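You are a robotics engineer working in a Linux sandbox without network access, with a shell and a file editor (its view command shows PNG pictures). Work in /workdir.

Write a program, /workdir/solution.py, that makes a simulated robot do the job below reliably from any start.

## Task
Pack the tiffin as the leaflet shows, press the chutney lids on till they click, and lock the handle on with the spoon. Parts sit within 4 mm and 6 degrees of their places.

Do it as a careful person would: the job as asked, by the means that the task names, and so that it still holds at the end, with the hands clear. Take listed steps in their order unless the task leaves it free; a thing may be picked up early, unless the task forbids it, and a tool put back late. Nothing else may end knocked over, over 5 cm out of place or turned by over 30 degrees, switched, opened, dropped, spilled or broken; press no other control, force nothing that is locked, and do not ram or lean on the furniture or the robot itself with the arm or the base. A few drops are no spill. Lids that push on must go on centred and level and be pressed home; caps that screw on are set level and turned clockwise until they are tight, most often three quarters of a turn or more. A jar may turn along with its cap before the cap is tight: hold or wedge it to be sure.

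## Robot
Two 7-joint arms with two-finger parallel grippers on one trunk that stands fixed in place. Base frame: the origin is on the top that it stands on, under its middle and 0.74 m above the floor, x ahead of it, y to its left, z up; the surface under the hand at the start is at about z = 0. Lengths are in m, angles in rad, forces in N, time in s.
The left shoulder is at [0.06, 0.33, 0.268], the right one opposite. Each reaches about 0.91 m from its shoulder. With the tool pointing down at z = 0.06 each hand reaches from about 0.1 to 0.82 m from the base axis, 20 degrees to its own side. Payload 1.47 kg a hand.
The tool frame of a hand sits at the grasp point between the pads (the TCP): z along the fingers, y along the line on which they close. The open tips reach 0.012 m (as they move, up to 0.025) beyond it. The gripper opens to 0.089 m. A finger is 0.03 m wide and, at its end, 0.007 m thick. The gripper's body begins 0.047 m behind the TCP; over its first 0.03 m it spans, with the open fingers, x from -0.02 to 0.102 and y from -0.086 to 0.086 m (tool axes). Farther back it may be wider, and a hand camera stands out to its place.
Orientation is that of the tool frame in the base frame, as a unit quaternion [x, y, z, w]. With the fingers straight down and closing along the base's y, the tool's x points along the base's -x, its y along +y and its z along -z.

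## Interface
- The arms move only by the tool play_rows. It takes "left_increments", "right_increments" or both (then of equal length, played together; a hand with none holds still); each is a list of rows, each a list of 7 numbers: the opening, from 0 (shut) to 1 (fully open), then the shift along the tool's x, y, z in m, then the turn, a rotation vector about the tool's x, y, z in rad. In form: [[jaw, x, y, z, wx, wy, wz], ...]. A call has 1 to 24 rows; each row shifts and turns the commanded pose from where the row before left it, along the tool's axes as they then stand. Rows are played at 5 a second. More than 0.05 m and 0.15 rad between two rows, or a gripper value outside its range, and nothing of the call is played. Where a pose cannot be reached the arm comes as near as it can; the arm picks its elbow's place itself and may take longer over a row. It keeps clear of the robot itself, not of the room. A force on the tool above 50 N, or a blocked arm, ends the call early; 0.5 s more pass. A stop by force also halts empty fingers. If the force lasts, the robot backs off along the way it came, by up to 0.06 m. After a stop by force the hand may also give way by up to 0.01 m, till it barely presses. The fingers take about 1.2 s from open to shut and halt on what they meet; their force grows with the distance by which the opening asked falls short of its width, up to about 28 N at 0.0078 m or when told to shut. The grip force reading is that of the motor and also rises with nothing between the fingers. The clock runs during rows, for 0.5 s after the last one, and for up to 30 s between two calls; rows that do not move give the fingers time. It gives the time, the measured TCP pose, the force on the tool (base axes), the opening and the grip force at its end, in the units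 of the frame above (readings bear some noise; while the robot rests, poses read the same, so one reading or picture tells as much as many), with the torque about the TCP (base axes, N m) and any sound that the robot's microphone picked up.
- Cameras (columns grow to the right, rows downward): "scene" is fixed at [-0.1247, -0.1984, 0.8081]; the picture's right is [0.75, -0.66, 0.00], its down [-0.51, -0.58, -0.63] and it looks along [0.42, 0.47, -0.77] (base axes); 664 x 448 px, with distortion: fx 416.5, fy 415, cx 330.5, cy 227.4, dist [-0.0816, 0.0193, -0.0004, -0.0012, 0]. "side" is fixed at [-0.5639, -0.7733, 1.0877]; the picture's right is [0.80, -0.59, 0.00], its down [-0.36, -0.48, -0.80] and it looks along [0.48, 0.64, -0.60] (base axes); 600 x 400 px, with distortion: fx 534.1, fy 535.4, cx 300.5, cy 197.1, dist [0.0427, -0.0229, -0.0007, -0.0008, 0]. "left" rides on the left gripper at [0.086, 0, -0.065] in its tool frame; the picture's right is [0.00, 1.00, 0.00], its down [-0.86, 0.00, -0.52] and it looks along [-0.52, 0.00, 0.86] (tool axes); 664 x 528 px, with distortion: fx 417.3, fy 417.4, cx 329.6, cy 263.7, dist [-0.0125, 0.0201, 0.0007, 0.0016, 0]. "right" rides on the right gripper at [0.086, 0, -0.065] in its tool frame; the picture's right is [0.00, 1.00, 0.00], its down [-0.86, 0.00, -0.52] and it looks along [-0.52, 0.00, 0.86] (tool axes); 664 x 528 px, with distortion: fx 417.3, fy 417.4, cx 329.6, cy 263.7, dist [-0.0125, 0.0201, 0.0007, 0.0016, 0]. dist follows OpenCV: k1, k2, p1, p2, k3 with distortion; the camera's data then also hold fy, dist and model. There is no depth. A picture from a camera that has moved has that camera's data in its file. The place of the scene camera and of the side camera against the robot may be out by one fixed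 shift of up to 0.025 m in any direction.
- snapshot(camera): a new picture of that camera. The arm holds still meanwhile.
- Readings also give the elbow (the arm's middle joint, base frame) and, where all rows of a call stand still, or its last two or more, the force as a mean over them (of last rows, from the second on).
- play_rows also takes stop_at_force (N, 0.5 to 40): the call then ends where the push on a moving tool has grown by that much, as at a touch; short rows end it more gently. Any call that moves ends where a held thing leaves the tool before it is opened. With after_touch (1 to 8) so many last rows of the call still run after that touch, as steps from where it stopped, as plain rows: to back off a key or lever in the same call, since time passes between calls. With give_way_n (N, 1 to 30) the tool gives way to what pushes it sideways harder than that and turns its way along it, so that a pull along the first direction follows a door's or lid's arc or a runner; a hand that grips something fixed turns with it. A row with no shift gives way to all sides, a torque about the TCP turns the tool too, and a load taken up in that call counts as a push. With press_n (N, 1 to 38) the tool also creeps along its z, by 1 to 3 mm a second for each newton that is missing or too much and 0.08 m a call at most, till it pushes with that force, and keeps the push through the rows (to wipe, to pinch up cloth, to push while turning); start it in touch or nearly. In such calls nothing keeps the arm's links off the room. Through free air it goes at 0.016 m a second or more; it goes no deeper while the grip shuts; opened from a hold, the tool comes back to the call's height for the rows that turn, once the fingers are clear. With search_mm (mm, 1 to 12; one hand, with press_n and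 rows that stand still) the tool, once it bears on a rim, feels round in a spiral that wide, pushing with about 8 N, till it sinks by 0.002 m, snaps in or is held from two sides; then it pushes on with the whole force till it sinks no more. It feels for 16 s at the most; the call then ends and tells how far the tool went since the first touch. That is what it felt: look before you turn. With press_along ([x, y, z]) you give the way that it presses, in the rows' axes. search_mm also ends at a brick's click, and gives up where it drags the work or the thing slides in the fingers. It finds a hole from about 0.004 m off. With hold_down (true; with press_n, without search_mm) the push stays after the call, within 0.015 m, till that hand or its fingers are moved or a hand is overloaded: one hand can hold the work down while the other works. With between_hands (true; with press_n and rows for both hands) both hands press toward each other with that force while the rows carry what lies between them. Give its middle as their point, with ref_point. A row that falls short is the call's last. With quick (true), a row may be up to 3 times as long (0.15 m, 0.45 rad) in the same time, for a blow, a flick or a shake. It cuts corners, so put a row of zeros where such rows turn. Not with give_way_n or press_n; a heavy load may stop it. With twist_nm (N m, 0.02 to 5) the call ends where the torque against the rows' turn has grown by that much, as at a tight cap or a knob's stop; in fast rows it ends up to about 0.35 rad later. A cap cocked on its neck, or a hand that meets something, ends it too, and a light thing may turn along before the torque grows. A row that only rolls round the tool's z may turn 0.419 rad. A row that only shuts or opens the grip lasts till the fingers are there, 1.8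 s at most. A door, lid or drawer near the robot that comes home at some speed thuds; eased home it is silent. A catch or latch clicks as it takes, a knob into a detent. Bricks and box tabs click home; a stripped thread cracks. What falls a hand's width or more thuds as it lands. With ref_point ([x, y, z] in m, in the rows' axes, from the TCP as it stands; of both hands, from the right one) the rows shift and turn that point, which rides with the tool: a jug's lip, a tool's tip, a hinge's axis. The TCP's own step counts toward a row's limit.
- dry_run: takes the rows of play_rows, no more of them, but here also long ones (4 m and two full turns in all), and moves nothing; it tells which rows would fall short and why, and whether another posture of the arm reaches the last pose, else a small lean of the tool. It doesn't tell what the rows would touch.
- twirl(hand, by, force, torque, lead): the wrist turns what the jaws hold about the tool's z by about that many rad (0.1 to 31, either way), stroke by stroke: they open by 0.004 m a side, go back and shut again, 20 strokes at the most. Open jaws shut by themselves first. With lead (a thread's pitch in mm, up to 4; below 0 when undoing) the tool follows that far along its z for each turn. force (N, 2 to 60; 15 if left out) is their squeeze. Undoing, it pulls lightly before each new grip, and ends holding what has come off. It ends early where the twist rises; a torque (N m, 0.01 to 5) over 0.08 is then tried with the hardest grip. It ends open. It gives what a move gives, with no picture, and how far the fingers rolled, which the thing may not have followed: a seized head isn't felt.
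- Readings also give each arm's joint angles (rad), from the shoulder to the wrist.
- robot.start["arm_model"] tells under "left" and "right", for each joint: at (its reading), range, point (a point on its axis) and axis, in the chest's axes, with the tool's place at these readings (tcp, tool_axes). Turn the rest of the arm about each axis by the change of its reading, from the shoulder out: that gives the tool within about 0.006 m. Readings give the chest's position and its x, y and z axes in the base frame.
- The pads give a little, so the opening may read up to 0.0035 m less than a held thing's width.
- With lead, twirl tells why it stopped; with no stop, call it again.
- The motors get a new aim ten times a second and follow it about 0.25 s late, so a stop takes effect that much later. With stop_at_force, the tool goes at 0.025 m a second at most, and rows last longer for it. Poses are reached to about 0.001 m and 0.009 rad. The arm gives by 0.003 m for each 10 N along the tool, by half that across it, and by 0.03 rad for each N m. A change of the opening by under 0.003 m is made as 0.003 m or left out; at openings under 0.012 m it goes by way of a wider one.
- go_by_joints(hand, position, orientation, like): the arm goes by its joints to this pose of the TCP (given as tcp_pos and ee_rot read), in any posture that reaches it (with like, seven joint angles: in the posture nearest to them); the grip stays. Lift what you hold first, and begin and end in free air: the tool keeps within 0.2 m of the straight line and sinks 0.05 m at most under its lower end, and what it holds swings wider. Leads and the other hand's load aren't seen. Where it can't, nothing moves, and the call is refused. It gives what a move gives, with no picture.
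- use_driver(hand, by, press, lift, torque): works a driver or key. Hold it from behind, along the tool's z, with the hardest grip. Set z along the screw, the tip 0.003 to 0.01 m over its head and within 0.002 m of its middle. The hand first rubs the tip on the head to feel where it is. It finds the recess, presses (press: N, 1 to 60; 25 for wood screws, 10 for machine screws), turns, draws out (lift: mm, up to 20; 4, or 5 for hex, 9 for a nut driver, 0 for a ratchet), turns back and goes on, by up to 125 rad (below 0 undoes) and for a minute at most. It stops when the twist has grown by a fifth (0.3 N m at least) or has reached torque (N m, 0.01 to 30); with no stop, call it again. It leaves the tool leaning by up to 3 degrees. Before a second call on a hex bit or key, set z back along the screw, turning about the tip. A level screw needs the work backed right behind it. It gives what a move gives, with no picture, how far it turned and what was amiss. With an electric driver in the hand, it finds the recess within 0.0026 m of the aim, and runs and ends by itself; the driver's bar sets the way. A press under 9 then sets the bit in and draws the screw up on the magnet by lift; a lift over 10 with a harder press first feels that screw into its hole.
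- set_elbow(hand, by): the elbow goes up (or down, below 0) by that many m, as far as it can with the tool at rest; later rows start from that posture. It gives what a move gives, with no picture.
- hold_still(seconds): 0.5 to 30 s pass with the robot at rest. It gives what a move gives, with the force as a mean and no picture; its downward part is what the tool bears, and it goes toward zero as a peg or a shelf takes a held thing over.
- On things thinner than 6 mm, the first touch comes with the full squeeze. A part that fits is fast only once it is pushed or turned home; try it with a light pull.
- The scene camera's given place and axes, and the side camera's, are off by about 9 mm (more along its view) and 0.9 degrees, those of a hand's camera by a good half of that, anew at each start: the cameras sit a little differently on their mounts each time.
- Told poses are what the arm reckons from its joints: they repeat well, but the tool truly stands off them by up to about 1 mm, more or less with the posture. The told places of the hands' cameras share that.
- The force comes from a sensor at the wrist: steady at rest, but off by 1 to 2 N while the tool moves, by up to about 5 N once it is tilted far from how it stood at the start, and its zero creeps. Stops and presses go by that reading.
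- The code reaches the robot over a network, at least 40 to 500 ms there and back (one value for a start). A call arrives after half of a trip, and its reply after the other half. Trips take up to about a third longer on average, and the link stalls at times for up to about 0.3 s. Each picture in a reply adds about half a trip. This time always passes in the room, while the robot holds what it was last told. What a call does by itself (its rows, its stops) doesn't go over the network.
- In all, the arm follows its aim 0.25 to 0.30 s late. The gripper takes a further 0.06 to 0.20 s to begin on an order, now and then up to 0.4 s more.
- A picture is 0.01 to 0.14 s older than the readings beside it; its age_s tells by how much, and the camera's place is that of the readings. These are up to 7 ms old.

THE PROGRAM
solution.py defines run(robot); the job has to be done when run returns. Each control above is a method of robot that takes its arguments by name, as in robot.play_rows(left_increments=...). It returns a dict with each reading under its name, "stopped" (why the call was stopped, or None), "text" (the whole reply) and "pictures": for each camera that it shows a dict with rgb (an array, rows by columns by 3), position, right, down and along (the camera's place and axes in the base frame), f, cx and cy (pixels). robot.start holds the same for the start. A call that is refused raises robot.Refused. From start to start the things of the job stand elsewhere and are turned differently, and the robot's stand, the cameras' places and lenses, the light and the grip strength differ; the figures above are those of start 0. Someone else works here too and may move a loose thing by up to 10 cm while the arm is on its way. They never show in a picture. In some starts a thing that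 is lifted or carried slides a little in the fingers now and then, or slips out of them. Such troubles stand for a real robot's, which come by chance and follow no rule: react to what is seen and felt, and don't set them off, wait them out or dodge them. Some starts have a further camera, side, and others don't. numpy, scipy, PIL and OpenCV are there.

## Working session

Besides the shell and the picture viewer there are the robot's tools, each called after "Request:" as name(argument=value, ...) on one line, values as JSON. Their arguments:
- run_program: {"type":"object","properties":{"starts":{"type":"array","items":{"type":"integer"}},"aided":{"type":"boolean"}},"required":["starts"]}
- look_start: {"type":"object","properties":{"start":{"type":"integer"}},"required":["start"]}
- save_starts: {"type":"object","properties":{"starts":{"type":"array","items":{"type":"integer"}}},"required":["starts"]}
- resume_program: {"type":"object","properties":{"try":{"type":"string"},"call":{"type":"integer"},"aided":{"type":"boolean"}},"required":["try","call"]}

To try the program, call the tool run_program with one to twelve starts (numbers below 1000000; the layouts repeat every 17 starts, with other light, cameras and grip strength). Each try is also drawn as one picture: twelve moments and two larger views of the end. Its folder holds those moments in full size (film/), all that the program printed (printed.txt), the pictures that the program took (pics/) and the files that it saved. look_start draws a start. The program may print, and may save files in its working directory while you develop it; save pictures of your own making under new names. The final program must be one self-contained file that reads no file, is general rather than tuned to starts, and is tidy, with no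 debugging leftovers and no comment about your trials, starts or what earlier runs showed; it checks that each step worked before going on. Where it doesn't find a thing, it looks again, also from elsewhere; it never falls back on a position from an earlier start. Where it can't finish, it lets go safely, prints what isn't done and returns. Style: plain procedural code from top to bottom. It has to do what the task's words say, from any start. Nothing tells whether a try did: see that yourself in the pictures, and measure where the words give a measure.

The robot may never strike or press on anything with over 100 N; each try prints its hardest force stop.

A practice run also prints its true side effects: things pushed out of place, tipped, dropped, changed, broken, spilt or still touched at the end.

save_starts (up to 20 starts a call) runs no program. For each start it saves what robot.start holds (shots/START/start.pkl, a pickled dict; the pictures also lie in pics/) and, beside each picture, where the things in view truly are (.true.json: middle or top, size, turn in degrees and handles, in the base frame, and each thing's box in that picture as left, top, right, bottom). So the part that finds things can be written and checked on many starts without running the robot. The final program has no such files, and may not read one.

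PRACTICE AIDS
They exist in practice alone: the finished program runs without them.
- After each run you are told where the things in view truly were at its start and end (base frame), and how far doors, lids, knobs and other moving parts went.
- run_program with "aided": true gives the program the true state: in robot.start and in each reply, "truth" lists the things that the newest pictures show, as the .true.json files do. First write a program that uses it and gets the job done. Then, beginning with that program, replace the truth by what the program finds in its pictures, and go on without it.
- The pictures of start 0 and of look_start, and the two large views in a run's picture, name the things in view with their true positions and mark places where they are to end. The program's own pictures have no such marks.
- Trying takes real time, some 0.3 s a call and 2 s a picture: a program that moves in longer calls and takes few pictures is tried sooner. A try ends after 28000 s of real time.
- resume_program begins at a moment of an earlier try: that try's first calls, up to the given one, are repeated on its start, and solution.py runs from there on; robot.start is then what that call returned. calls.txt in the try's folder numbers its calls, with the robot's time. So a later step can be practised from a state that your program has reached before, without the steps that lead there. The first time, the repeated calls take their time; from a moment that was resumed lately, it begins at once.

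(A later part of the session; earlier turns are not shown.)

```bash
cd /workdir && cat src/m0_head.py src/m1_arm.py src/m2_move.py
```

```text
"""Packs the cheela tiffin as its leaflet shows and locks the handle on with the spoon.

Poses are 4 x 4 matrices in the base frame. A part's frame sits in the middle of its
underside. The carrier's x axis runs through its two uprights, toward the spoon's bowl.
"""
import itertools

import cv2
import numpy as np
from numpy.linalg import inv as inverse
from scipy import ndimage
from scipy.optimize import least_squares
from scipy.spatial.transform import Rotation

HANDS = ("left", "right")
OTHER = {"left": "right", "right": "left"}
FULL_OPEN = 0.0888
MM = 0.001
DEG = np.pi / 180
STILL = [[0.0] * 6] * 3
state = {}


# ---------------------------------------------------------------- poses

def rot_y(angle):
    c, s = np.cos(angle), np.sin(angle)
    return np.array([[c, 0, s], [0, 1, 0], [-s, 0, c]])


def rot_z(angle):
    c, s = np.cos(angle), np.sin(angle)
    return np.array([[c, -s, 0], [s, c, 0], [0, 0, 1]])


def frame(position, axes):
    result = np.eye(4)
    result[:3, :3], result[:3, 3] = axes, position
    return result


def at(x=0.0, y=0.0, z=0.0, yaw=0.0):
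    return frame((x, y, z), rot_z(yaw))


def twist(six):
    """The pose given by a shift and a rotation vector."""
    return frame(six[:3], Rotation.from_rotvec(six[3:]).as_matrix())


def untwist(pose):
    return np.r_[pose[:3, 3], Rotation.from_matrix(pose[:3, :3]).as_rotvec()]


def moved(pose, points):
    return np.asarray(points) @ pose[:3, :3].T + pose[:3, 3]


def raised(pose, height):
    return at(z=height) @ pose


def yaw_of(pose):
    return np.arctan2(pose[1, 0], pose[0, 0])


def tilt_of(pose):
    return np.arccos(np.clip(pose[2, 2], -1, 1))


def apart(first, second):
    """Level distance between two poses."""
    return np.linalg.norm(first[:2, 3] - second[:2, 3])


def tool_down(x=0.0, y=0.0, z=0.0, heading=0.0, pitch=0.0):
    """A tool pose with the fingers down. The camera looks along heading; pitch swings the fingers that way."""
    return frame((x, y, z), rot_z(heading) @ rot_y(np.pi - pitch))


# ---------------------------------------------------------------- the arms and the room around them

SHOULDER = {"left": np.array([0.06, 0.33, 0.268]), "right": np.array([0.06, -0.33, 0.268])}
SENSE = {"left": -1, "right": 1}
LINKS = np.array([(0, 0, 0), (0, 0, 0), (0, 0, 0), (0.0525, 0, 0.293), (-0.0775, 0, 0.3425), (0, 0, 0),
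                  (-0.076, 0, 0.097)])
FLANGE = at(z=0.1498, yaw=np.pi)
LOWEST = np.array([-2.9, -1.3, -2.9, 0.6, -2.92, -1.5, -2.92])
HIGHEST = np.array([2.9, 1.75, 2.9, 3.08, 2.92, 2.9, 2.92])
# Ways to hold an arm: the swings of the wrist round the tool's axis, and the way the upper arm leans (0 for either).
# In all but the first the wrist is turned over, which brings the hand close to its own shoulder.
STANCES = [((0.0, 0.2, -0.2, 0.4, -0.4, 0.6, -0.6, 0.85, -0.85), 0)] + [
    ((2.7 * side, 2.5 * side, 2.3 * side), lean) for side in (1, -1) for lean in (1, -1)]
LENS = np.array([0.086, 0, -0.065])
# Balls (joint, place, radius) that cover an arm: the shoulder and upper arm, the elbow and forearm, the wrist.
ARM_BALLS = ((1, (0, 0.045, 0.03), 0.07), (1, (0, -0.045, 0.03), 0.07), (2, (0, 0, 0.15), 0.06),
             (3, (0, 0, 0), 0.09), (3, (-0.03, 0.07, 0), 0.075), (3, (-0.0775, 0, 0.08), 0.08), (3, (-0.0775, 0, 0.2), 0.06),
             (4, (0, 0, 0), 0.07), (4, (0, 0.053, -0.012), 0.05), (6, (0, 0, -0.1), 0.052))
# The camera's pole and the feet of the two arms.
TRUNK_BALLS = np.array([(0, 0, 0.03, 0.055), (0.025, 0, 0.09, 0.048)]
                       + [(-0.01 - 0.13 * t, 0, 0.13 + 0.55 * t, 0.04) for t in np.linspace(0, 1, 12)]
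                       + [(*SHOULDER[hand][:2], z, 0.055 if z else 0.066) for hand in HANDS for z in np.arange(5) * 0.05])


def joint_frames(hand, joints):
    """The frames of the seven joints and of the tool."""
    result, current = [], frame(SHOULDER[hand], np.eye(3))
    for index, angle in enumerate(joints):
        current = current @ frame(LINKS[index], rot_y(angle) if index % 2 else rot_z(SENSE[hand] * angle))
        result.append(current)
    return result + [current @ FLANGE]


def joints_for(hand, tool, swing, lean=0):
    """Joint angles for a tool pose, with the wrist swung that far round the tool's axis; None if out of reach."""
    flange = tool @ inverse(FLANGE)
    shoulder = moved(inverse(flange), SHOULDER[hand])
    roll = (np.pi - np.arctan2(shoulder[1], shoulder[0]) + swing) % (2 * np.pi) - np.pi
    wrist = flange[:3, :3] @ rot_z(-roll)
    span = wrist.T @ (flange[:3, 3] - SHOULDER[hand]) - LINKS[6]
    upper, fore = np.linalg.norm(LINKS[3:5], axis=1)
    bend = (span @ span - upper ** 2 - fore ** 2) / (2 * upper * fore)
    if abs(bend) > 1:
        return None
    elbow = np.arccos(bend) + np.arcsin(LINKS[3, 0] / upper) - np.arcsin(LINKS[4, 0] / fore)
    across, _, along = rot_y(-elbow) @ LINKS[3] + LINKS[4]
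    if abs(span[1]) > 0.97 * abs(across):
        return None
    turn = np.arcsin(-span[1] / across)
    if abs(swing) > 2:
        turn = np.copysign(np.pi, turn) - turn
    nod = np.arctan2(across * np.cos(turn), along) - np.arctan2(span[0], span[2])
    nod = (nod + 2) % (2 * np.pi) - 2
    axes = wrist @ rot_y(-nod) @ rot_z(-turn) @ rot_y(-elbow)
    lean = lean or -np.sign(axes[2, 0])
    spin = np.arctan2(lean * axes[2, 1], -lean * axes[2, 0]) if np.hypot(*axes[2, :2]) > 0.02 else 0.0
    axes = axes @ rot_z(-spin)
    joints = np.array([np.arctan2(-axes[0, 1], axes[1, 1]), np.arctan2(-axes[2, 0], axes[2, 2]),
                       spin, elbow, turn, nod, roll])
    joints[::2] *= SENSE[hand]
    return joints if np.all(joints > LOWEST) and np.all(joints < HIGHEST) else None


def stance_of(hand, joints):
    turn = SENSE[hand] * joints[4]
    return STANCES[0 if abs(turn) < np.pi / 2 else 1 + 2 * int(turn > 0) + int(joints[1] < 0)]


def tip_reach(opening):
    """How far the fingertips stand beyond the TCP."""
    return np.sqrt(0.055 ** 2 - (opening / 2 - 0.0089) ** 2) - 0.030


def hand_balls(opening):
    """Balls (x, y, z, radius) that cover the gripper and its camera, in the tool frame."""
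    half, tip = opening / 2, tip_reach(opening)
    finger = np.array([(0.009, half + 0.003, tip - 0.006, 0.006), (-0.009, half + 0.003, tip - 0.006, 0.006),
                       (0, half + 0.004, tip - 0.02, 0.012), (0, half + 0.008, tip - 0.045, 0.013),
                       (0, half + 0.024, -0.036, 0.012), (0, min(half + 0.037, 0.073), -0.054, 0.014),
                       (0, 0.018, -0.082, 0.04)])
    body = [(0, 0, -0.12, 0.045), (0, 0, -0.17, 0.045), (0.089, 0, -0.082, 0.024), (0.055, 0, -0.1, 0.02),
            (-0.04, 0, -0.098, 0.025)]
    return np.vstack([finger, finger * (1, -1, 1, 1), body])


def arm_balls(hand, joints, tool_balls):
    """Balls that cover an arm's links, and those of its tool, in the base frame."""
    frames = joint_frames(hand, joints)
    links = np.array([(*moved(frames[index], place), radius) for index, place, radius in ARM_BALLS])
    return links, np.c_[moved(frames[7], tool_balls[:, :3]), tool_balls[:, 3]]


def gap_between(first, second):
    distance = np.linalg.norm(first[:, None, :3] - second[None, :, :3], axis=2)
    return (distance - first[:, None, 3] - second[None, :, 3]).min()


def surroundings(hand, ignore=(), other_joints=None):
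    """What a hand has to keep clear of: the other arm as balls, and things as posts (x, y, radius, top)."""
    other = OTHER[hand]
    arm = arm_balls(other, joints_now(other) if other_joints is None else other_joints, hand_balls(FULL_OPEN))
    return np.vstack(arm), posts_of_things(ignore)


def clearance(hand, joints, tool_balls, around):
    """The least gap between an arm in this posture and everything around it. Gaps to the arms count less."""
    links, tool = arm_balls(hand, joints, tool_balls)
    balls = np.vstack([links[2:], tool])
    x, y, z, radius = balls.T
    room, posts = state["room"], around[1]
    gaps = [room["front"] - x, room["left"] - y, np.maximum(y - room["clutter"], z - 0.19)]
    for foot, low, high in room["leaflets"]:
        gaps.append(np.maximum.reduce([low - y, y - high, z - 0.28, 0.875 * (foot - x) + 0.484 * z]))
    level = np.hypot(x - posts[:, :1], y - posts[:, 1:2]) - posts[:, 2:3]
    gaps.extend(np.maximum(level, z - posts[:, 3:]))
    padded = np.c_[x, y, z, np.maximum(radius, 0.022)]
    to_arms = min(gap_between(padded, around[0]) - 0.005, gap_between(padded[5:], links[:3]) + 0.008)
    return min((np.min(gaps, axis=0) - radius).min(), gap_between(balls[1:], TRUNK_BALLS), 0.6 * to_arms)


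def doubt_about(hand, joints):
    """A cost for how near a posture is to those that the robot has refused."""
    offsets = [np.abs(joints - other) for side, other in state["refused"] if side == hand]
    return sum(np.inf if offset.max() < 0.1 else 0.7 * (offset[:6].max() < 0.4) for offset in offsets)


def postures(hand, stance, tools, tool_balls, around, margin=0.004):
    """Yields (cost, joint angles at the first pose) for every swing of the wrist in which all the poses are clear."""
    swings, lean = stance
    for swing in swings:
        chain, least = [], 1.0
        for tool in tools:
            joints = joints_for(hand, tool, swing, lean)
            if joints is None or (chain and abs(joints[6] - chain[-1][6]) > 1.5):
                break
            least = min(least, clearance(hand, joints, tool_balls, around))
            if least < margin:
                break
            chain.append(joints)
        else:
            doubt = doubt_about(hand, chain[0])
            if doubt < np.inf:
                yield abs(swing - swings[0]) + 0.01 / (least - margin + 0.004) + doubt, chain[0]
            if least > 0.025 and not doubt:
                return


def best_posture(hand, stance, tool, tool_balls, around, margin=0.004):
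    found = postures(hand, stance, [tool], tool_balls, around, margin)
    return min(found, key=lambda posture: posture[0], default=(0, None))[1]


def stretch_is_clear(hand, start, end, tool_balls, around, steady):
    """Whether the arm can go by its joints between two postures, no closer to things than at the ends."""
    if steady:
        first, middle, last = (joint_frames(hand, joints)[7][2, :3] for joints in (start, (start + end) / 2, end))
        if np.linalg.norm(middle - (first + last) / 2) > 0.15:
            return False
    if any(doubt_about(hand, joints) == np.inf for joints in pieces(hand, start, end)[:-1]):
        return False
    needed = min(0.014, *(clearance(hand, joints, tool_balls, around) - 0.002 for joints in (start, end)))
    count = int(sweep(start, end) / 0.02) + 2
    steps = sorted(np.linspace(0, 1, count + 1)[1:-1], key=lambda step: abs(step - 0.5))
    return all(clearance(hand, start + (end - start) * step, tool_balls, around) > needed for step in steps)


def sweep(start, end):
    """Roughly how far the arm's links move between two postures."""
    return np.abs(end - start) @ (0.5, 0.5, 0.3, 0.4, 0.2, 0.2, 0.12)


def pieces(hand, start, end):
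    """The postures that cut a stretch into pieces on which the tool neither strays nor sinks far."""
    middle = (start + end) / 2
    first, between, last = (joint_frames(hand, joints)[7][:3, 3] for joints in (start, middle, end))
    if np.linalg.norm(between - (first + last) / 2) < 0.15 and between[2] > min(first[2], last[2]) - 0.03:
        return [end]
    return pieces(hand, start, middle) + pieces(hand, middle, end)


def stations(hand, ends, tool_balls, around):
    """Yields postures to pass through: straight over the two ends first, then anywhere."""
    ends = [(stance_of(hand, joints), joint_frames(hand, joints)[7]) for joints in ends]
    for height in (0.14, 0.22, 0.28, 0.35):
        for stance, tool in ends:
            if tool[2, 3] < height - 0.01:
                yield best_posture(hand, stance, raised(tool, height - tool[2, 3]), tool_balls, around)
    chance, first, last = state["chance"], ends[0][1][:2, 3], ends[1][1][:2, 3]
    for stance, tool in ends * 300:
        place = first + chance.random() * (last - first) + chance.normal(0, 0.08, 2)
        turned = frame((*place, chance.uniform(0.12, 0.38)), rot_z(chance.normal(0, 1.2)) @ tool[:3, :3])
        yield best_posture(hand, stance, turned, tool_balls, around, 0.02)


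def find_route(hand, start, goal, tool_balls, around, steady, roundabout=False):
    """Postures that lead clear of everything from one posture to another, or None."""
    def link(chains, joints):
        nearest = sorted(chains, key=lambda chain: sweep(chain[-1], joints) + 0.1 * len(chain))[:3]
        return next((chain + [joints] for chain in nearest
                     if stretch_is_clear(hand, chain[-1], joints, tool_balls, around, steady)), None)

    if not roundabout and stretch_is_clear(hand, start, goal, tool_balls, around, steady):
        return pieces(hand, start, goal)
    outward, homeward = [[start]], [[goal]]
    for joints in itertools.islice(stations(hand, (start, goal), tool_balls, around), 8 * roundabout, None):
        if joints is not None:
            out, home = link(outward, joints), link(homeward, joints)
            if out and home:
                chain = out + home[-2::-1]
                return [piece for a, b in zip(chain, chain[1:]) for piece in pieces(hand, a, b)]
            if out or home:
                (outward if out else homeward).append(out or home)
    return None




# ---------------------------------------------------------------- moving

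def call(name, **arguments):
    reply = getattr(state["robot"], name)(**arguments)
    state["now"].update(reply)
    state["heard"] += [line for line in reply["text"].splitlines() if line.startswith("heard")]
    if "left the tool" in (reply["stopped"] or ""):
        state["slipped at"] = tool_now(state["at work"])
    odd_lines(name, reply)  #DBG
    return reply


def joints_now(hand):
    return np.array(state["now"][hand + "_joint angles"], float)


def tool_now(hand):
    now = state["now"]
    return frame(now[hand + "_tcp_pos"], Rotation.from_quat(now[hand + "_ee_rot"]).as_matrix())


def opening_now(hand):
    return float(state["now"][hand + "_grip_width"])


def force_now(hand):
    return np.array(state["now"][hand + "_ft_force"], float)


def shortfall(hand):
    """By how much the tool stands off its aim."""
    return (state["aim"][hand] - tool_now(hand))[:3, 3]


def play(hand, rows, openings=None, **more):
    """Plays rows and keeps count of the commanded pose; False if the call was stopped."""
    openings = openings or [state["jaw"][hand]] * len(rows)
    increments = [[opening / FULL_OPEN, *row] for opening, row in zip(openings, rows)]
    stopped = call("play_rows", **{hand + "_increments": increments}, **more)["stopped"]
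    for row in rows:
        state["aim"][hand] = state["aim"][hand] @ twist(row)
    if stopped:
        state["aim"][hand] = tool_now(hand)
    return not stopped


def set_jaw(hand, opening, beyond=0.0):
    """Sets the opening. Fingers that shut a little beyond it and ease back come to rest more quietly on soft food."""
    if state["jaw"][hand] != opening:
        state["jaw"][hand] = opening
        if not play(hand, STILL, [opening - beyond, opening, opening]):
            call("hold_still", seconds=2)
            play(hand, STILL)


def urge(hand, way, count=1, **more):
    """Moves the aim a short way in so many rows, whatever the tool bears against; False if that is stopped."""
    return play(hand, [[*state["aim"][hand][:3, :3].T @ way / count, 0.0, 0.0, 0.0]] * count, **more)


def glide(hand, goal, step=5 * MM, stop=8.0):
    """Moves the tool straight to a pose in rows of about that step; False if a push of stop newtons ends it early."""
    free = force_now(hand)
    for _ in range(12):
        start = state["aim"][hand]
        whole = untwist(inverse(start) @ goal)
        count = int(max(np.linalg.norm(whole[:3]) / step, np.linalg.norm(whole[3:]) / 0.04 + 1))
        poses = [start @ twist(whole * share) for share in np.linspace(0, 1, count + 1)[:25]]
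        if not play(hand, [untwist(inverse(a) @ b).tolist() for a, b in zip(poses, poses[1:])], stop_at_force=stop):
            note("glide stop", ((tool_now(hand) - goal)[:3, 3] * 1000).round(1), force_now(hand))  #DBG
            if "row's line" in state["now"]["stopped"]:
                gone = moved(inverse(start), tool_now(hand)[:3, 3])
                state["aim"][hand] = start @ twist(whole * (gone @ whole[:3]) / (whole[:3] @ whole[:3]))
            return False
        lag = (tool_now(hand) - poses[-1])[:3, 3]
        if np.linalg.norm(lag) > 1.9 * MM and np.linalg.norm(force_now(hand) - free) < 1.5:
            note("REBASE", (lag * 1000).round(1))  #DBG
            state["aim"][hand] = at(*lag) @ poses[-1]
        elif count <= 24:
            note("glide", (goal[:3, 3] * 1000).round(1), (untwist(inverse(goal) @ tool_now(hand)) * 1000).round(1), force_now(hand), opening_now(hand), level=2)  #DBG
            return True
    return False


def go_to_posture(hand, joints):
    tool = joint_frames(hand, joints)[7]
    try:
        reply = call("go_by_joints", hand=hand, position=tool[:3, 3].tolist(), like=joints.tolist(),
                     orientation=Rotation.from_matrix(tool[:3, :3]).as_quat().tolist())
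    except state["robot"].Refused as refusal:
        note("refused", hand, joints, refusal)  #DBG
        state["refused"].append((hand, joints))
        return False
    note("go", hand, joints.round(2), np.abs(joints_now(hand) - joints).max().round(3), reply["stopped"], level=0 if reply["stopped"] else 2)  #DBG
    state["aim"][hand] = tool_now(hand) if reply["stopped"] else tool
    return not reply["stopped"]


def travel(hand, goal, load=None, laden=None):
    """Takes the arm through free air to a posture. load names a held part; laden are balls that cover it and the hand."""
    tool_balls, around = laden if load else hand_balls(opening_now(hand)), surroundings(hand, (load,))
    for attempt in range(2):
        route = find_route(hand, joints_now(hand), goal, tool_balls, around, load not in (None, "spoon"), attempt > 0)
        note("route", hand, attempt, route and len(route), level=2 if route else 0)  #DBG
        if route and all(go_to_posture(hand, joints) for joints in route):
            return True
    return False
```

```bash
cd /workdir && cat src/m3_pics.py src/m4_shapes.py
```

```text
# ---------------------------------------------------------------- pictures

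WOOD = np.array([0.45, 0.33, 0.22])
ROOM_BOX = (0, 1.0, -0.9, 1.2)
ROOM_STEP = 0.004


def finger_hulls(opening):
    """Convex pieces of the two fingers, as corner points in the tool frame."""
    half, tip = opening / 2, tip_reach(opening)
    boxes = [((-0.0155, 0.0155), (half - 0.0005, half + 0.0075), (tip - 0.045, tip + 0.0005)),
             ((-0.01, 0.01), (half, half + 0.014), (tip - 0.045, tip - 0.008)),
             ((-0.01, 0.01), (half, half + 0.021), (tip - 0.08, tip - 0.033)),
             ((-0.008, 0.008), (half, half + 0.05), (tip - 0.08, tip - 0.05))]
    return [np.array(list(itertools.product(*box))) * (1, side, 1) for box in boxes for side in (1, -1)]


def develop(raw, hand, tool, opening):
    """Turns a camera's reply into a picture that knows where it was taken from."""
    turn = Rotation.from_matrix(np.c_[raw["right"], raw["down"], raw["along"]])
    picture = {"hand": hand, "tool": tool, "opening": opening, "raw": np.asarray(raw["rgb"], np.uint8),
               "told": frame(raw["position"], turn.as_matrix()), "dist": np.array(raw.get("dist", np.zeros(5)), float),
               "lens": np.array([[raw["f"], 0, raw["cx"]], [0, raw.get("fy", raw["f"]), raw["cy"]], [0, 0, 1]])}
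    correct(picture)
    return picture


def correct(picture):
    """Applies what is known of the camera's mount and colour cast, and masks the fingers."""
    hand = picture["hand"]
    picture["pose"] = picture["told"] @ twist(state["mount"][hand])
    picture["rgb"] = cv2.GaussianBlur(picture["raw"] * np.float32(state["balance"][hand]), (0, 0), 0.7)
    picture["field"] = edge_field(picture["rgb"], 6)
    picture["seen"] = np.zeros(picture["raw"].shape[:2], np.uint8)
    picture["seen"][3:-3, 3:-3] = 1
    picture["seen"] = masked(picture, [moved(picture["tool"], hull) for hull in finger_hulls(picture["opening"])])["seen"]


def take_picture(hand):
    call("hold_still", seconds=0.5)
    reply = call("snapshot", camera=hand)
    keep(reply["pictures"][hand], reply, hand, state.get("tag", ""))  #DBG
    return develop(reply["pictures"][hand], hand, tool_now(hand), opening_now(hand))


def project(picture, points):
    """Pixel coordinates of points in the base frame."""
    local = (points - picture["pose"][:3, 3]) @ picture["pose"][:3, :3]
    depth = np.maximum(local[..., 2], 0.004)
    x, y = local[..., 0] / depth, local[..., 1] / depth
    k1, k2, p1, p2, k3 = picture["dist"]
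    a, b = np.clip(x, -1.1, 1.1), np.clip(y, -1.1, 1.1)
    r2 = a * a + b * b
    gain = 1 + r2 * (k1 + r2 * (k2 + r2 * k3))
    lens = picture["lens"]
    return np.stack([lens[0, 0] * (x * gain + 2 * p1 * a * b + p2 * (r2 + 2 * a * a)) + lens[0, 2],
                     lens[1, 1] * (y * gain + p1 * (r2 + 2 * b * b) + 2 * p2 * a * b) + lens[1, 2]], axis=-1)


def rays(picture, pixels):
    """Directions through pixels, in the camera's own axes."""
    flat = cv2.undistortPoints(np.array(pixels, float).reshape(-1, 1, 2), picture["lens"], picture["dist"])
    return np.c_[flat.reshape(-1, 2), np.ones(len(flat))]


def sample(image, pixels):
    """Image values at a list or a table of pixel positions; zero outside the image."""
    table = np.float32(pixels).reshape(-1, pixels.shape[-2], 2)
    return cv2.remap(image, table, None, cv2.INTER_LINEAR).reshape(pixels.shape[:-1] + image.shape[2:])


def outline(picture, points):
    return cv2.convexHull(np.int32(np.round(np.clip(project(picture, points), -20000, 20000))))


def masked(picture, hulls, window=None):
    """The picture without what lies behind some convex bodies, or outside a convex window."""
    seen = picture["seen"].copy()
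    if window is not None:
        seen &= cv2.erode(cv2.fillConvexPoly(np.zeros_like(seen), outline(picture, window), 1), np.ones((5, 5)))
    for hull in hulls:
        cv2.fillConvexPoly(seen, outline(picture, hull), 0)
        cv2.polylines(seen, [outline(picture, hull)], True, 0, 6)
    return dict(picture, seen=seen)


def shares(rgb):
    return rgb / (rgb.sum(axis=-1, keepdims=True) + 1e-3)


def level_grid(box, height, step):
    """Points of a level rectangle (x from, x to, y from, y to); rows run along y and columns along x."""
    x, y = np.meshgrid(np.arange(box[0], box[1], step), np.arange(box[2], box[3], step))
    return np.dstack([x, y, np.full_like(x, height)])


def box_round(pose, reach):
    return np.repeat(pose[:2, 3], 2) + (-reach, reach, -reach, reach)


def balance_colours(pictures):
    """Channel gains that take a camera's colour cast out of the table top."""
    grid = level_grid((0.1, 0.5, -0.4, 0.45), 0, 0.005)
    seen = np.vstack([sample(picture["raw"], project(picture, grid))[sample(picture["seen"], project(picture, grid)) > 0]
                      for picture in pictures])
    tints = shares(np.float32(seen[(seen.max(axis=1) < 250) & (seen.max(axis=1) > 50)]))
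    warmth = tints[:, 0] - tints[:, 2]
    return WOOD / np.median(tints[warmth > 0.6 * np.percentile(warmth, 85)], axis=0)


def bare_table(pictures, grid):
    """For each point of a grid on the table: in how many pictures it is in view, and in how many it is bare wood."""
    views, bare = np.zeros(grid.shape[:2]), np.zeros(grid.shape[:2])
    for picture in pictures:
        pixels, eye = project(picture, grid), picture["pose"][:3, 3]
        seen = (sample(picture["seen"], pixels) > 0) & (np.linalg.norm(grid - eye, axis=2) < 2.2 * eye[2])
        red, green, blue = np.moveaxis(shares(sample(picture["rgb"], pixels)), 2, 0)
        views += seen
        bare += seen & (red - blue > 0.115) & (abs(green - WOOD[1]) < 0.035)
    return views, bare


def measure_room(pictures):
    """Finds the two walls and the leaflets' stands from where the bare table ends."""
    grid = level_grid(ROOM_BOX, 0, ROOM_STEP)
    views, bare = bare_table(pictures, grid)
    labels, _ = ndimage.label(ndimage.binary_opening(bare > 0.3 * views, iterations=2))
    table = labels == np.bincount(labels[labels > 0]).argmax()
    x, y = grid[0, :, 0], grid[:, 0, 1]
    left = np.percentile(np.where(table, y[:, None], -1).max(axis=0)[(x > 0.1) & (x < 0.62)], 80)
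    depth = np.where(table, x, 0).max(axis=1)
    near = depth[(y < left) & (y > left - 1.05)]
    front = np.percentile(near, 88)
    leaflets = []
    if np.any(near < front - 0.1):
        foot = np.median(near[near < front - 0.1])
        covered = ndimage.binary_opening((depth < foot + 0.018) & (y < left - 0.15), iterations=4)
        for rows, in ndimage.find_objects(ndimage.label(covered | ndimage.binary_closing(covered, iterations=8))[0]):
            if len(y[rows]) * ROOM_STEP > 0.15:
                leaflets.append((foot, y[rows][0] - ROOM_STEP, y[rows][-1] + ROOM_STEP))
    return {"front": front, "left": left, "leaflets": leaflets, "clutter": left, "bare": bare > 0.6 * views}


def matched_rays(pictures):
    """Pairs of rays (picture, picture, ray, ray, weight) that meet the same mark in two pictures."""
    finder, marks, found = cv2.SIFT_create(1200, contrastThreshold=0.015, enable_precise_upscale=True), [], []
    for picture in pictures:
        grey = cv2.cvtColor(picture["raw"], cv2.COLOR_RGB2GRAY)
        spots, looks = finder.detectAndCompute(grey, cv2.erode(picture["seen"], np.ones((15, 15))))
        if len(spots) > 10:
            marks.append((picture, rays(picture, [spot.pt for spot in spots]), np.array([spot.size for spot in spots]),
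                          np.sqrt(looks / (looks.sum(axis=1, keepdims=True) + 1e-6))))
    for first, second in itertools.combinations(marks, 2):
        pairs = np.array([(best.queryIdx, best.trainIdx) for best, next_best in
                          cv2.BFMatcher().knnMatch(first[3], second[3], k=2) if best.distance < 0.75 * next_best.distance])
        if len(pairs) >= 12:
            found.append((first[0], second[0], first[1][pairs[:, 0]], second[1][pairs[:, 1]],
                          np.minimum(1, 4 / first[2][pairs[:, 0]])))
    return found


def ray_misses(matches, mount):
    """By how many pixels matched rays miss each other if the camera sits off its told place by mount."""
    offset, misses = twist(mount), []
    for first, second, first_rays, second_rays, weight in matches:
        step = inverse(first["told"] @ offset) @ second["told"] @ offset
        essential = np.cross(step[:3, 3], step[:3, :3], axis=0)
        a, b = second_rays @ essential.T, first_rays @ essential
        spread = np.sqrt((a[:, :2] ** 2 + b[:, :2] ** 2).sum(axis=1) + 1e-12)
        misses.append(weight * first["lens"][0, 0] * (first_rays * a).sum(axis=1) / spread)
    return np.concatenate(misses)


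def calibrate(hand, pictures):
    """Works out how a hand's camera really sits on its mount."""
    own = [picture for picture in pictures if picture["hand"] == hand]
    matches, mount = matched_rays(own), state["mount"][hand]
    for scale in (5, 1.5, 0.4) if matches else ():
        mount = least_squares(lambda six: np.r_[ray_misses(matches, six), six * 30], mount, loss="cauchy",
                              f_scale=scale, x_scale=MM, max_nfev=25).x
    note("mount", hand, (mount * 1000).round(2), len(own), len(matches), (abs(ray_misses(matches, mount)) < 0.5).sum(), np.median(abs(ray_misses(matches, mount))))  #DBG
    state["mount"][hand] = mount
    for picture in own:
        correct(picture)


# ---------------------------------------------------------------- the shapes of the parts (drawn in mm)

def ring(radius, z, other_radius=None, x=0.0):
    angles = np.linspace(0, 2 * np.pi, 73)
    return np.c_[x + radius * np.cos(angles), (other_radius or radius) * np.sin(angles), np.full(73, float(z))]


def oblong(x_from, x_to, y_from, y_to, z):
    return np.array([(x_from, y_from, z), (x_to, y_from, z), (x_to, y_to, z), (x_from, y_to, z), (x_from, y_from, z)])


def mirrored(line, signs=((1, 1), (-1, 1), (1, -1), (-1, -1))):
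    return [np.array(line, float) * (x, y, 1) for x, y in signs]


def dotted(lines, gap):
    """Points along some lines, each with its line's direction: rows of x, y, z, dx, dy, dz."""
    rows = [np.zeros((0, 6))]
    for line in lines:
        line = np.array(line, float)
        steps = np.diff(line, axis=0)
        lengths = np.linalg.norm(steps, axis=1) + 1e-9
        ends = np.cumsum(lengths)
        count = max(1, round(ends[-1] / gap))
        along = (np.arange(count) + 0.5) * ends[-1] / count
        index = np.searchsorted(ends, along)
        ways = steps[index] / lengths[index, None]
        rows.append(np.c_[line[index + 1] - ways * (ends[index] - along)[:, None], ways])
    return np.vstack(rows)


def shape(level, plan, patch, edges=(), details=(), bodies=(), period=0.0):
    """A kind of part.

    level: the height of its plainest outline; plan: upright cylinders (x, y, radius, top) that cover it;
    patch: lines along which it shows its colour; edges and details: its sharp upper edges;
    bodies: convex pieces that show as outlines; period: the turn after which it looks the same.
    """
    return {"level": level * MM, "top": plan[0][3] * MM, "plan": np.array(plan) * MM, "period": period,
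            "patch": dotted([np.array(line) * MM for line in patch], 4 * MM)[:, :3],
            "edges": dotted([np.array(line) * MM for line in edges], 4 * MM),
            "details": dotted([np.array(line) * MM for line in details], 1.5 * MM),
            "bodies": [np.array(body) * MM for body in bodies]}


def tin_shape(height, dividers):
    ears = [line for y in (10.2, 12.2) for line in mirrored([(61, y, height - 3), (67.5, y, height - 3)])]
    return shape(height - 1, [(0, 0, 60, height), (57, 0, 15, height), (-57, 0, 15, height)], [ring(35, height)],
                 edges=[ring(57.4, height - 1), ring(60.2, height - 1)] + dividers, details=ears, period=np.pi)


DIVIDER = mirrored([(-52, 1, 24.5), (52, 1, 24.5)], ((1, 1), (1, -1)))
CROSS_DIVIDER = mirrored([(1, 4, 24.5), (1, 52, 24.5)])
CROSS_EDGES = dotted([line * MM for line in CROSS_DIVIDER], 3 * MM)
UPRIGHTS = mirrored([(x, y, z) for x in (61.5, 64.5)
                     for y, z in ((-9, 3), (-9, 170), (-4, 179), (4, 179), (9, 170), (9, 3))], ((1, 1), (-1, 1)))
SHAPES = {
    "carrier": shape(4, [(0, 0, 66, 4)], [ring(40, 4)], edges=[ring(65, 3.5)[3:34], ring(65, 3.5)[39:70]],
                     details=mirrored(oblong(61.5, 64.5, -4, 4, 179), ((1, 1), (-1, 1))), bodies=UPRIGHTS, period=np.pi),
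    "two-part tin": tin_shape(50, DIVIDER),
    "four-part tin": tin_shape(50, DIVIDER + CROSS_DIVIDER),
    "cover": tin_shape(18, []),
    "handle": shape(2.5, [(0, y, 16, 50) for y in (-28, -9, 9, 28)] + [(x, 0, 20, 3) for x in (-60, -30, 30, 60)],
                    mirrored([(35, 8, 2.5), (55, 8, 2.5)]),
                    edges=mirrored([(14, 16, 2.5), (71, 16, 2.5)]) + mirrored([(76, 0, 2.5), (76, 12, 2.5)])
                    + mirrored([(11, 19, 2.5), (11, 37, 2.5)]),
                    details=mirrored(oblong(60, 66, -10.3, 10.3, 2.5), ((1, 1), (-1, 1))), period=np.pi),
    "spoon": shape(2.5, [(x, 0, 8, 7) for x in range(-88, 50, 16)] + [(64, 0, 15, 7), (80, 0, 15, 7)],
                   [[(-80, 0, 2.5), (85, 0, 2.5)]],
                   edges=mirrored([(-88, 4.5, 2.5), (48, 4.5, 2.5)], ((1, 1), (1, -1))),
                   details=[ring(22, 6.5, 14, 72), [(-88.5, 4.5, 2.5), (-94, 2, 2.5), (-94, -2, 2.5), (-88.5, -4.5, 2.5)]],
                   period=2 * np.pi),
    "roll": shape(11, [(x, 0, 14, 22) for x in range(-30, 31, 10)], [oblong(-32, 32, -6, 6, 15)],
                  bodies=[np.vstack([ring(11, x, 14, 11)[:, ::-1] for x in (-42, 42)])], period=np.pi),
    "laddu": shape(14.5, [(0, 0, 17, 30)], [ring(9, 14.5)],
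                   bodies=[np.vstack([ring(16.1 * np.cos(angle), 14.5 + 15 * np.sin(angle))[::2]
                                      for angle in np.linspace(-1.45, 1.45, 17)])]),
    "pot": shape(28, [(0, 0, 20, 28)], [ring(13, 28)], edges=[ring(20, 28)], details=[ring(18.4, 28)],
                 bodies=[np.vstack([ring(18.8, 0), ring(20, 28)])]),
    "lid": shape(9, [(0, 0, 23, 10)], [ring(15, 10)], edges=[ring(21.7, 10)],
                 bodies=[np.vstack([ring(22.7, 0), ring(22.8, 9), ring(21.7, 10)])]),
}
TINTS = {"steel": (0.345, 0.335, 0.045, 0.03), "yellow": (0.47, 0.363, 0.04, 0.022), "orange": (0.55, 0.33, 0.045, 0.03),
         "red": (0.62, 0.21, 0.09, 0.05), "green": (0.29, 0.47, 0.07, 0.07)}
```

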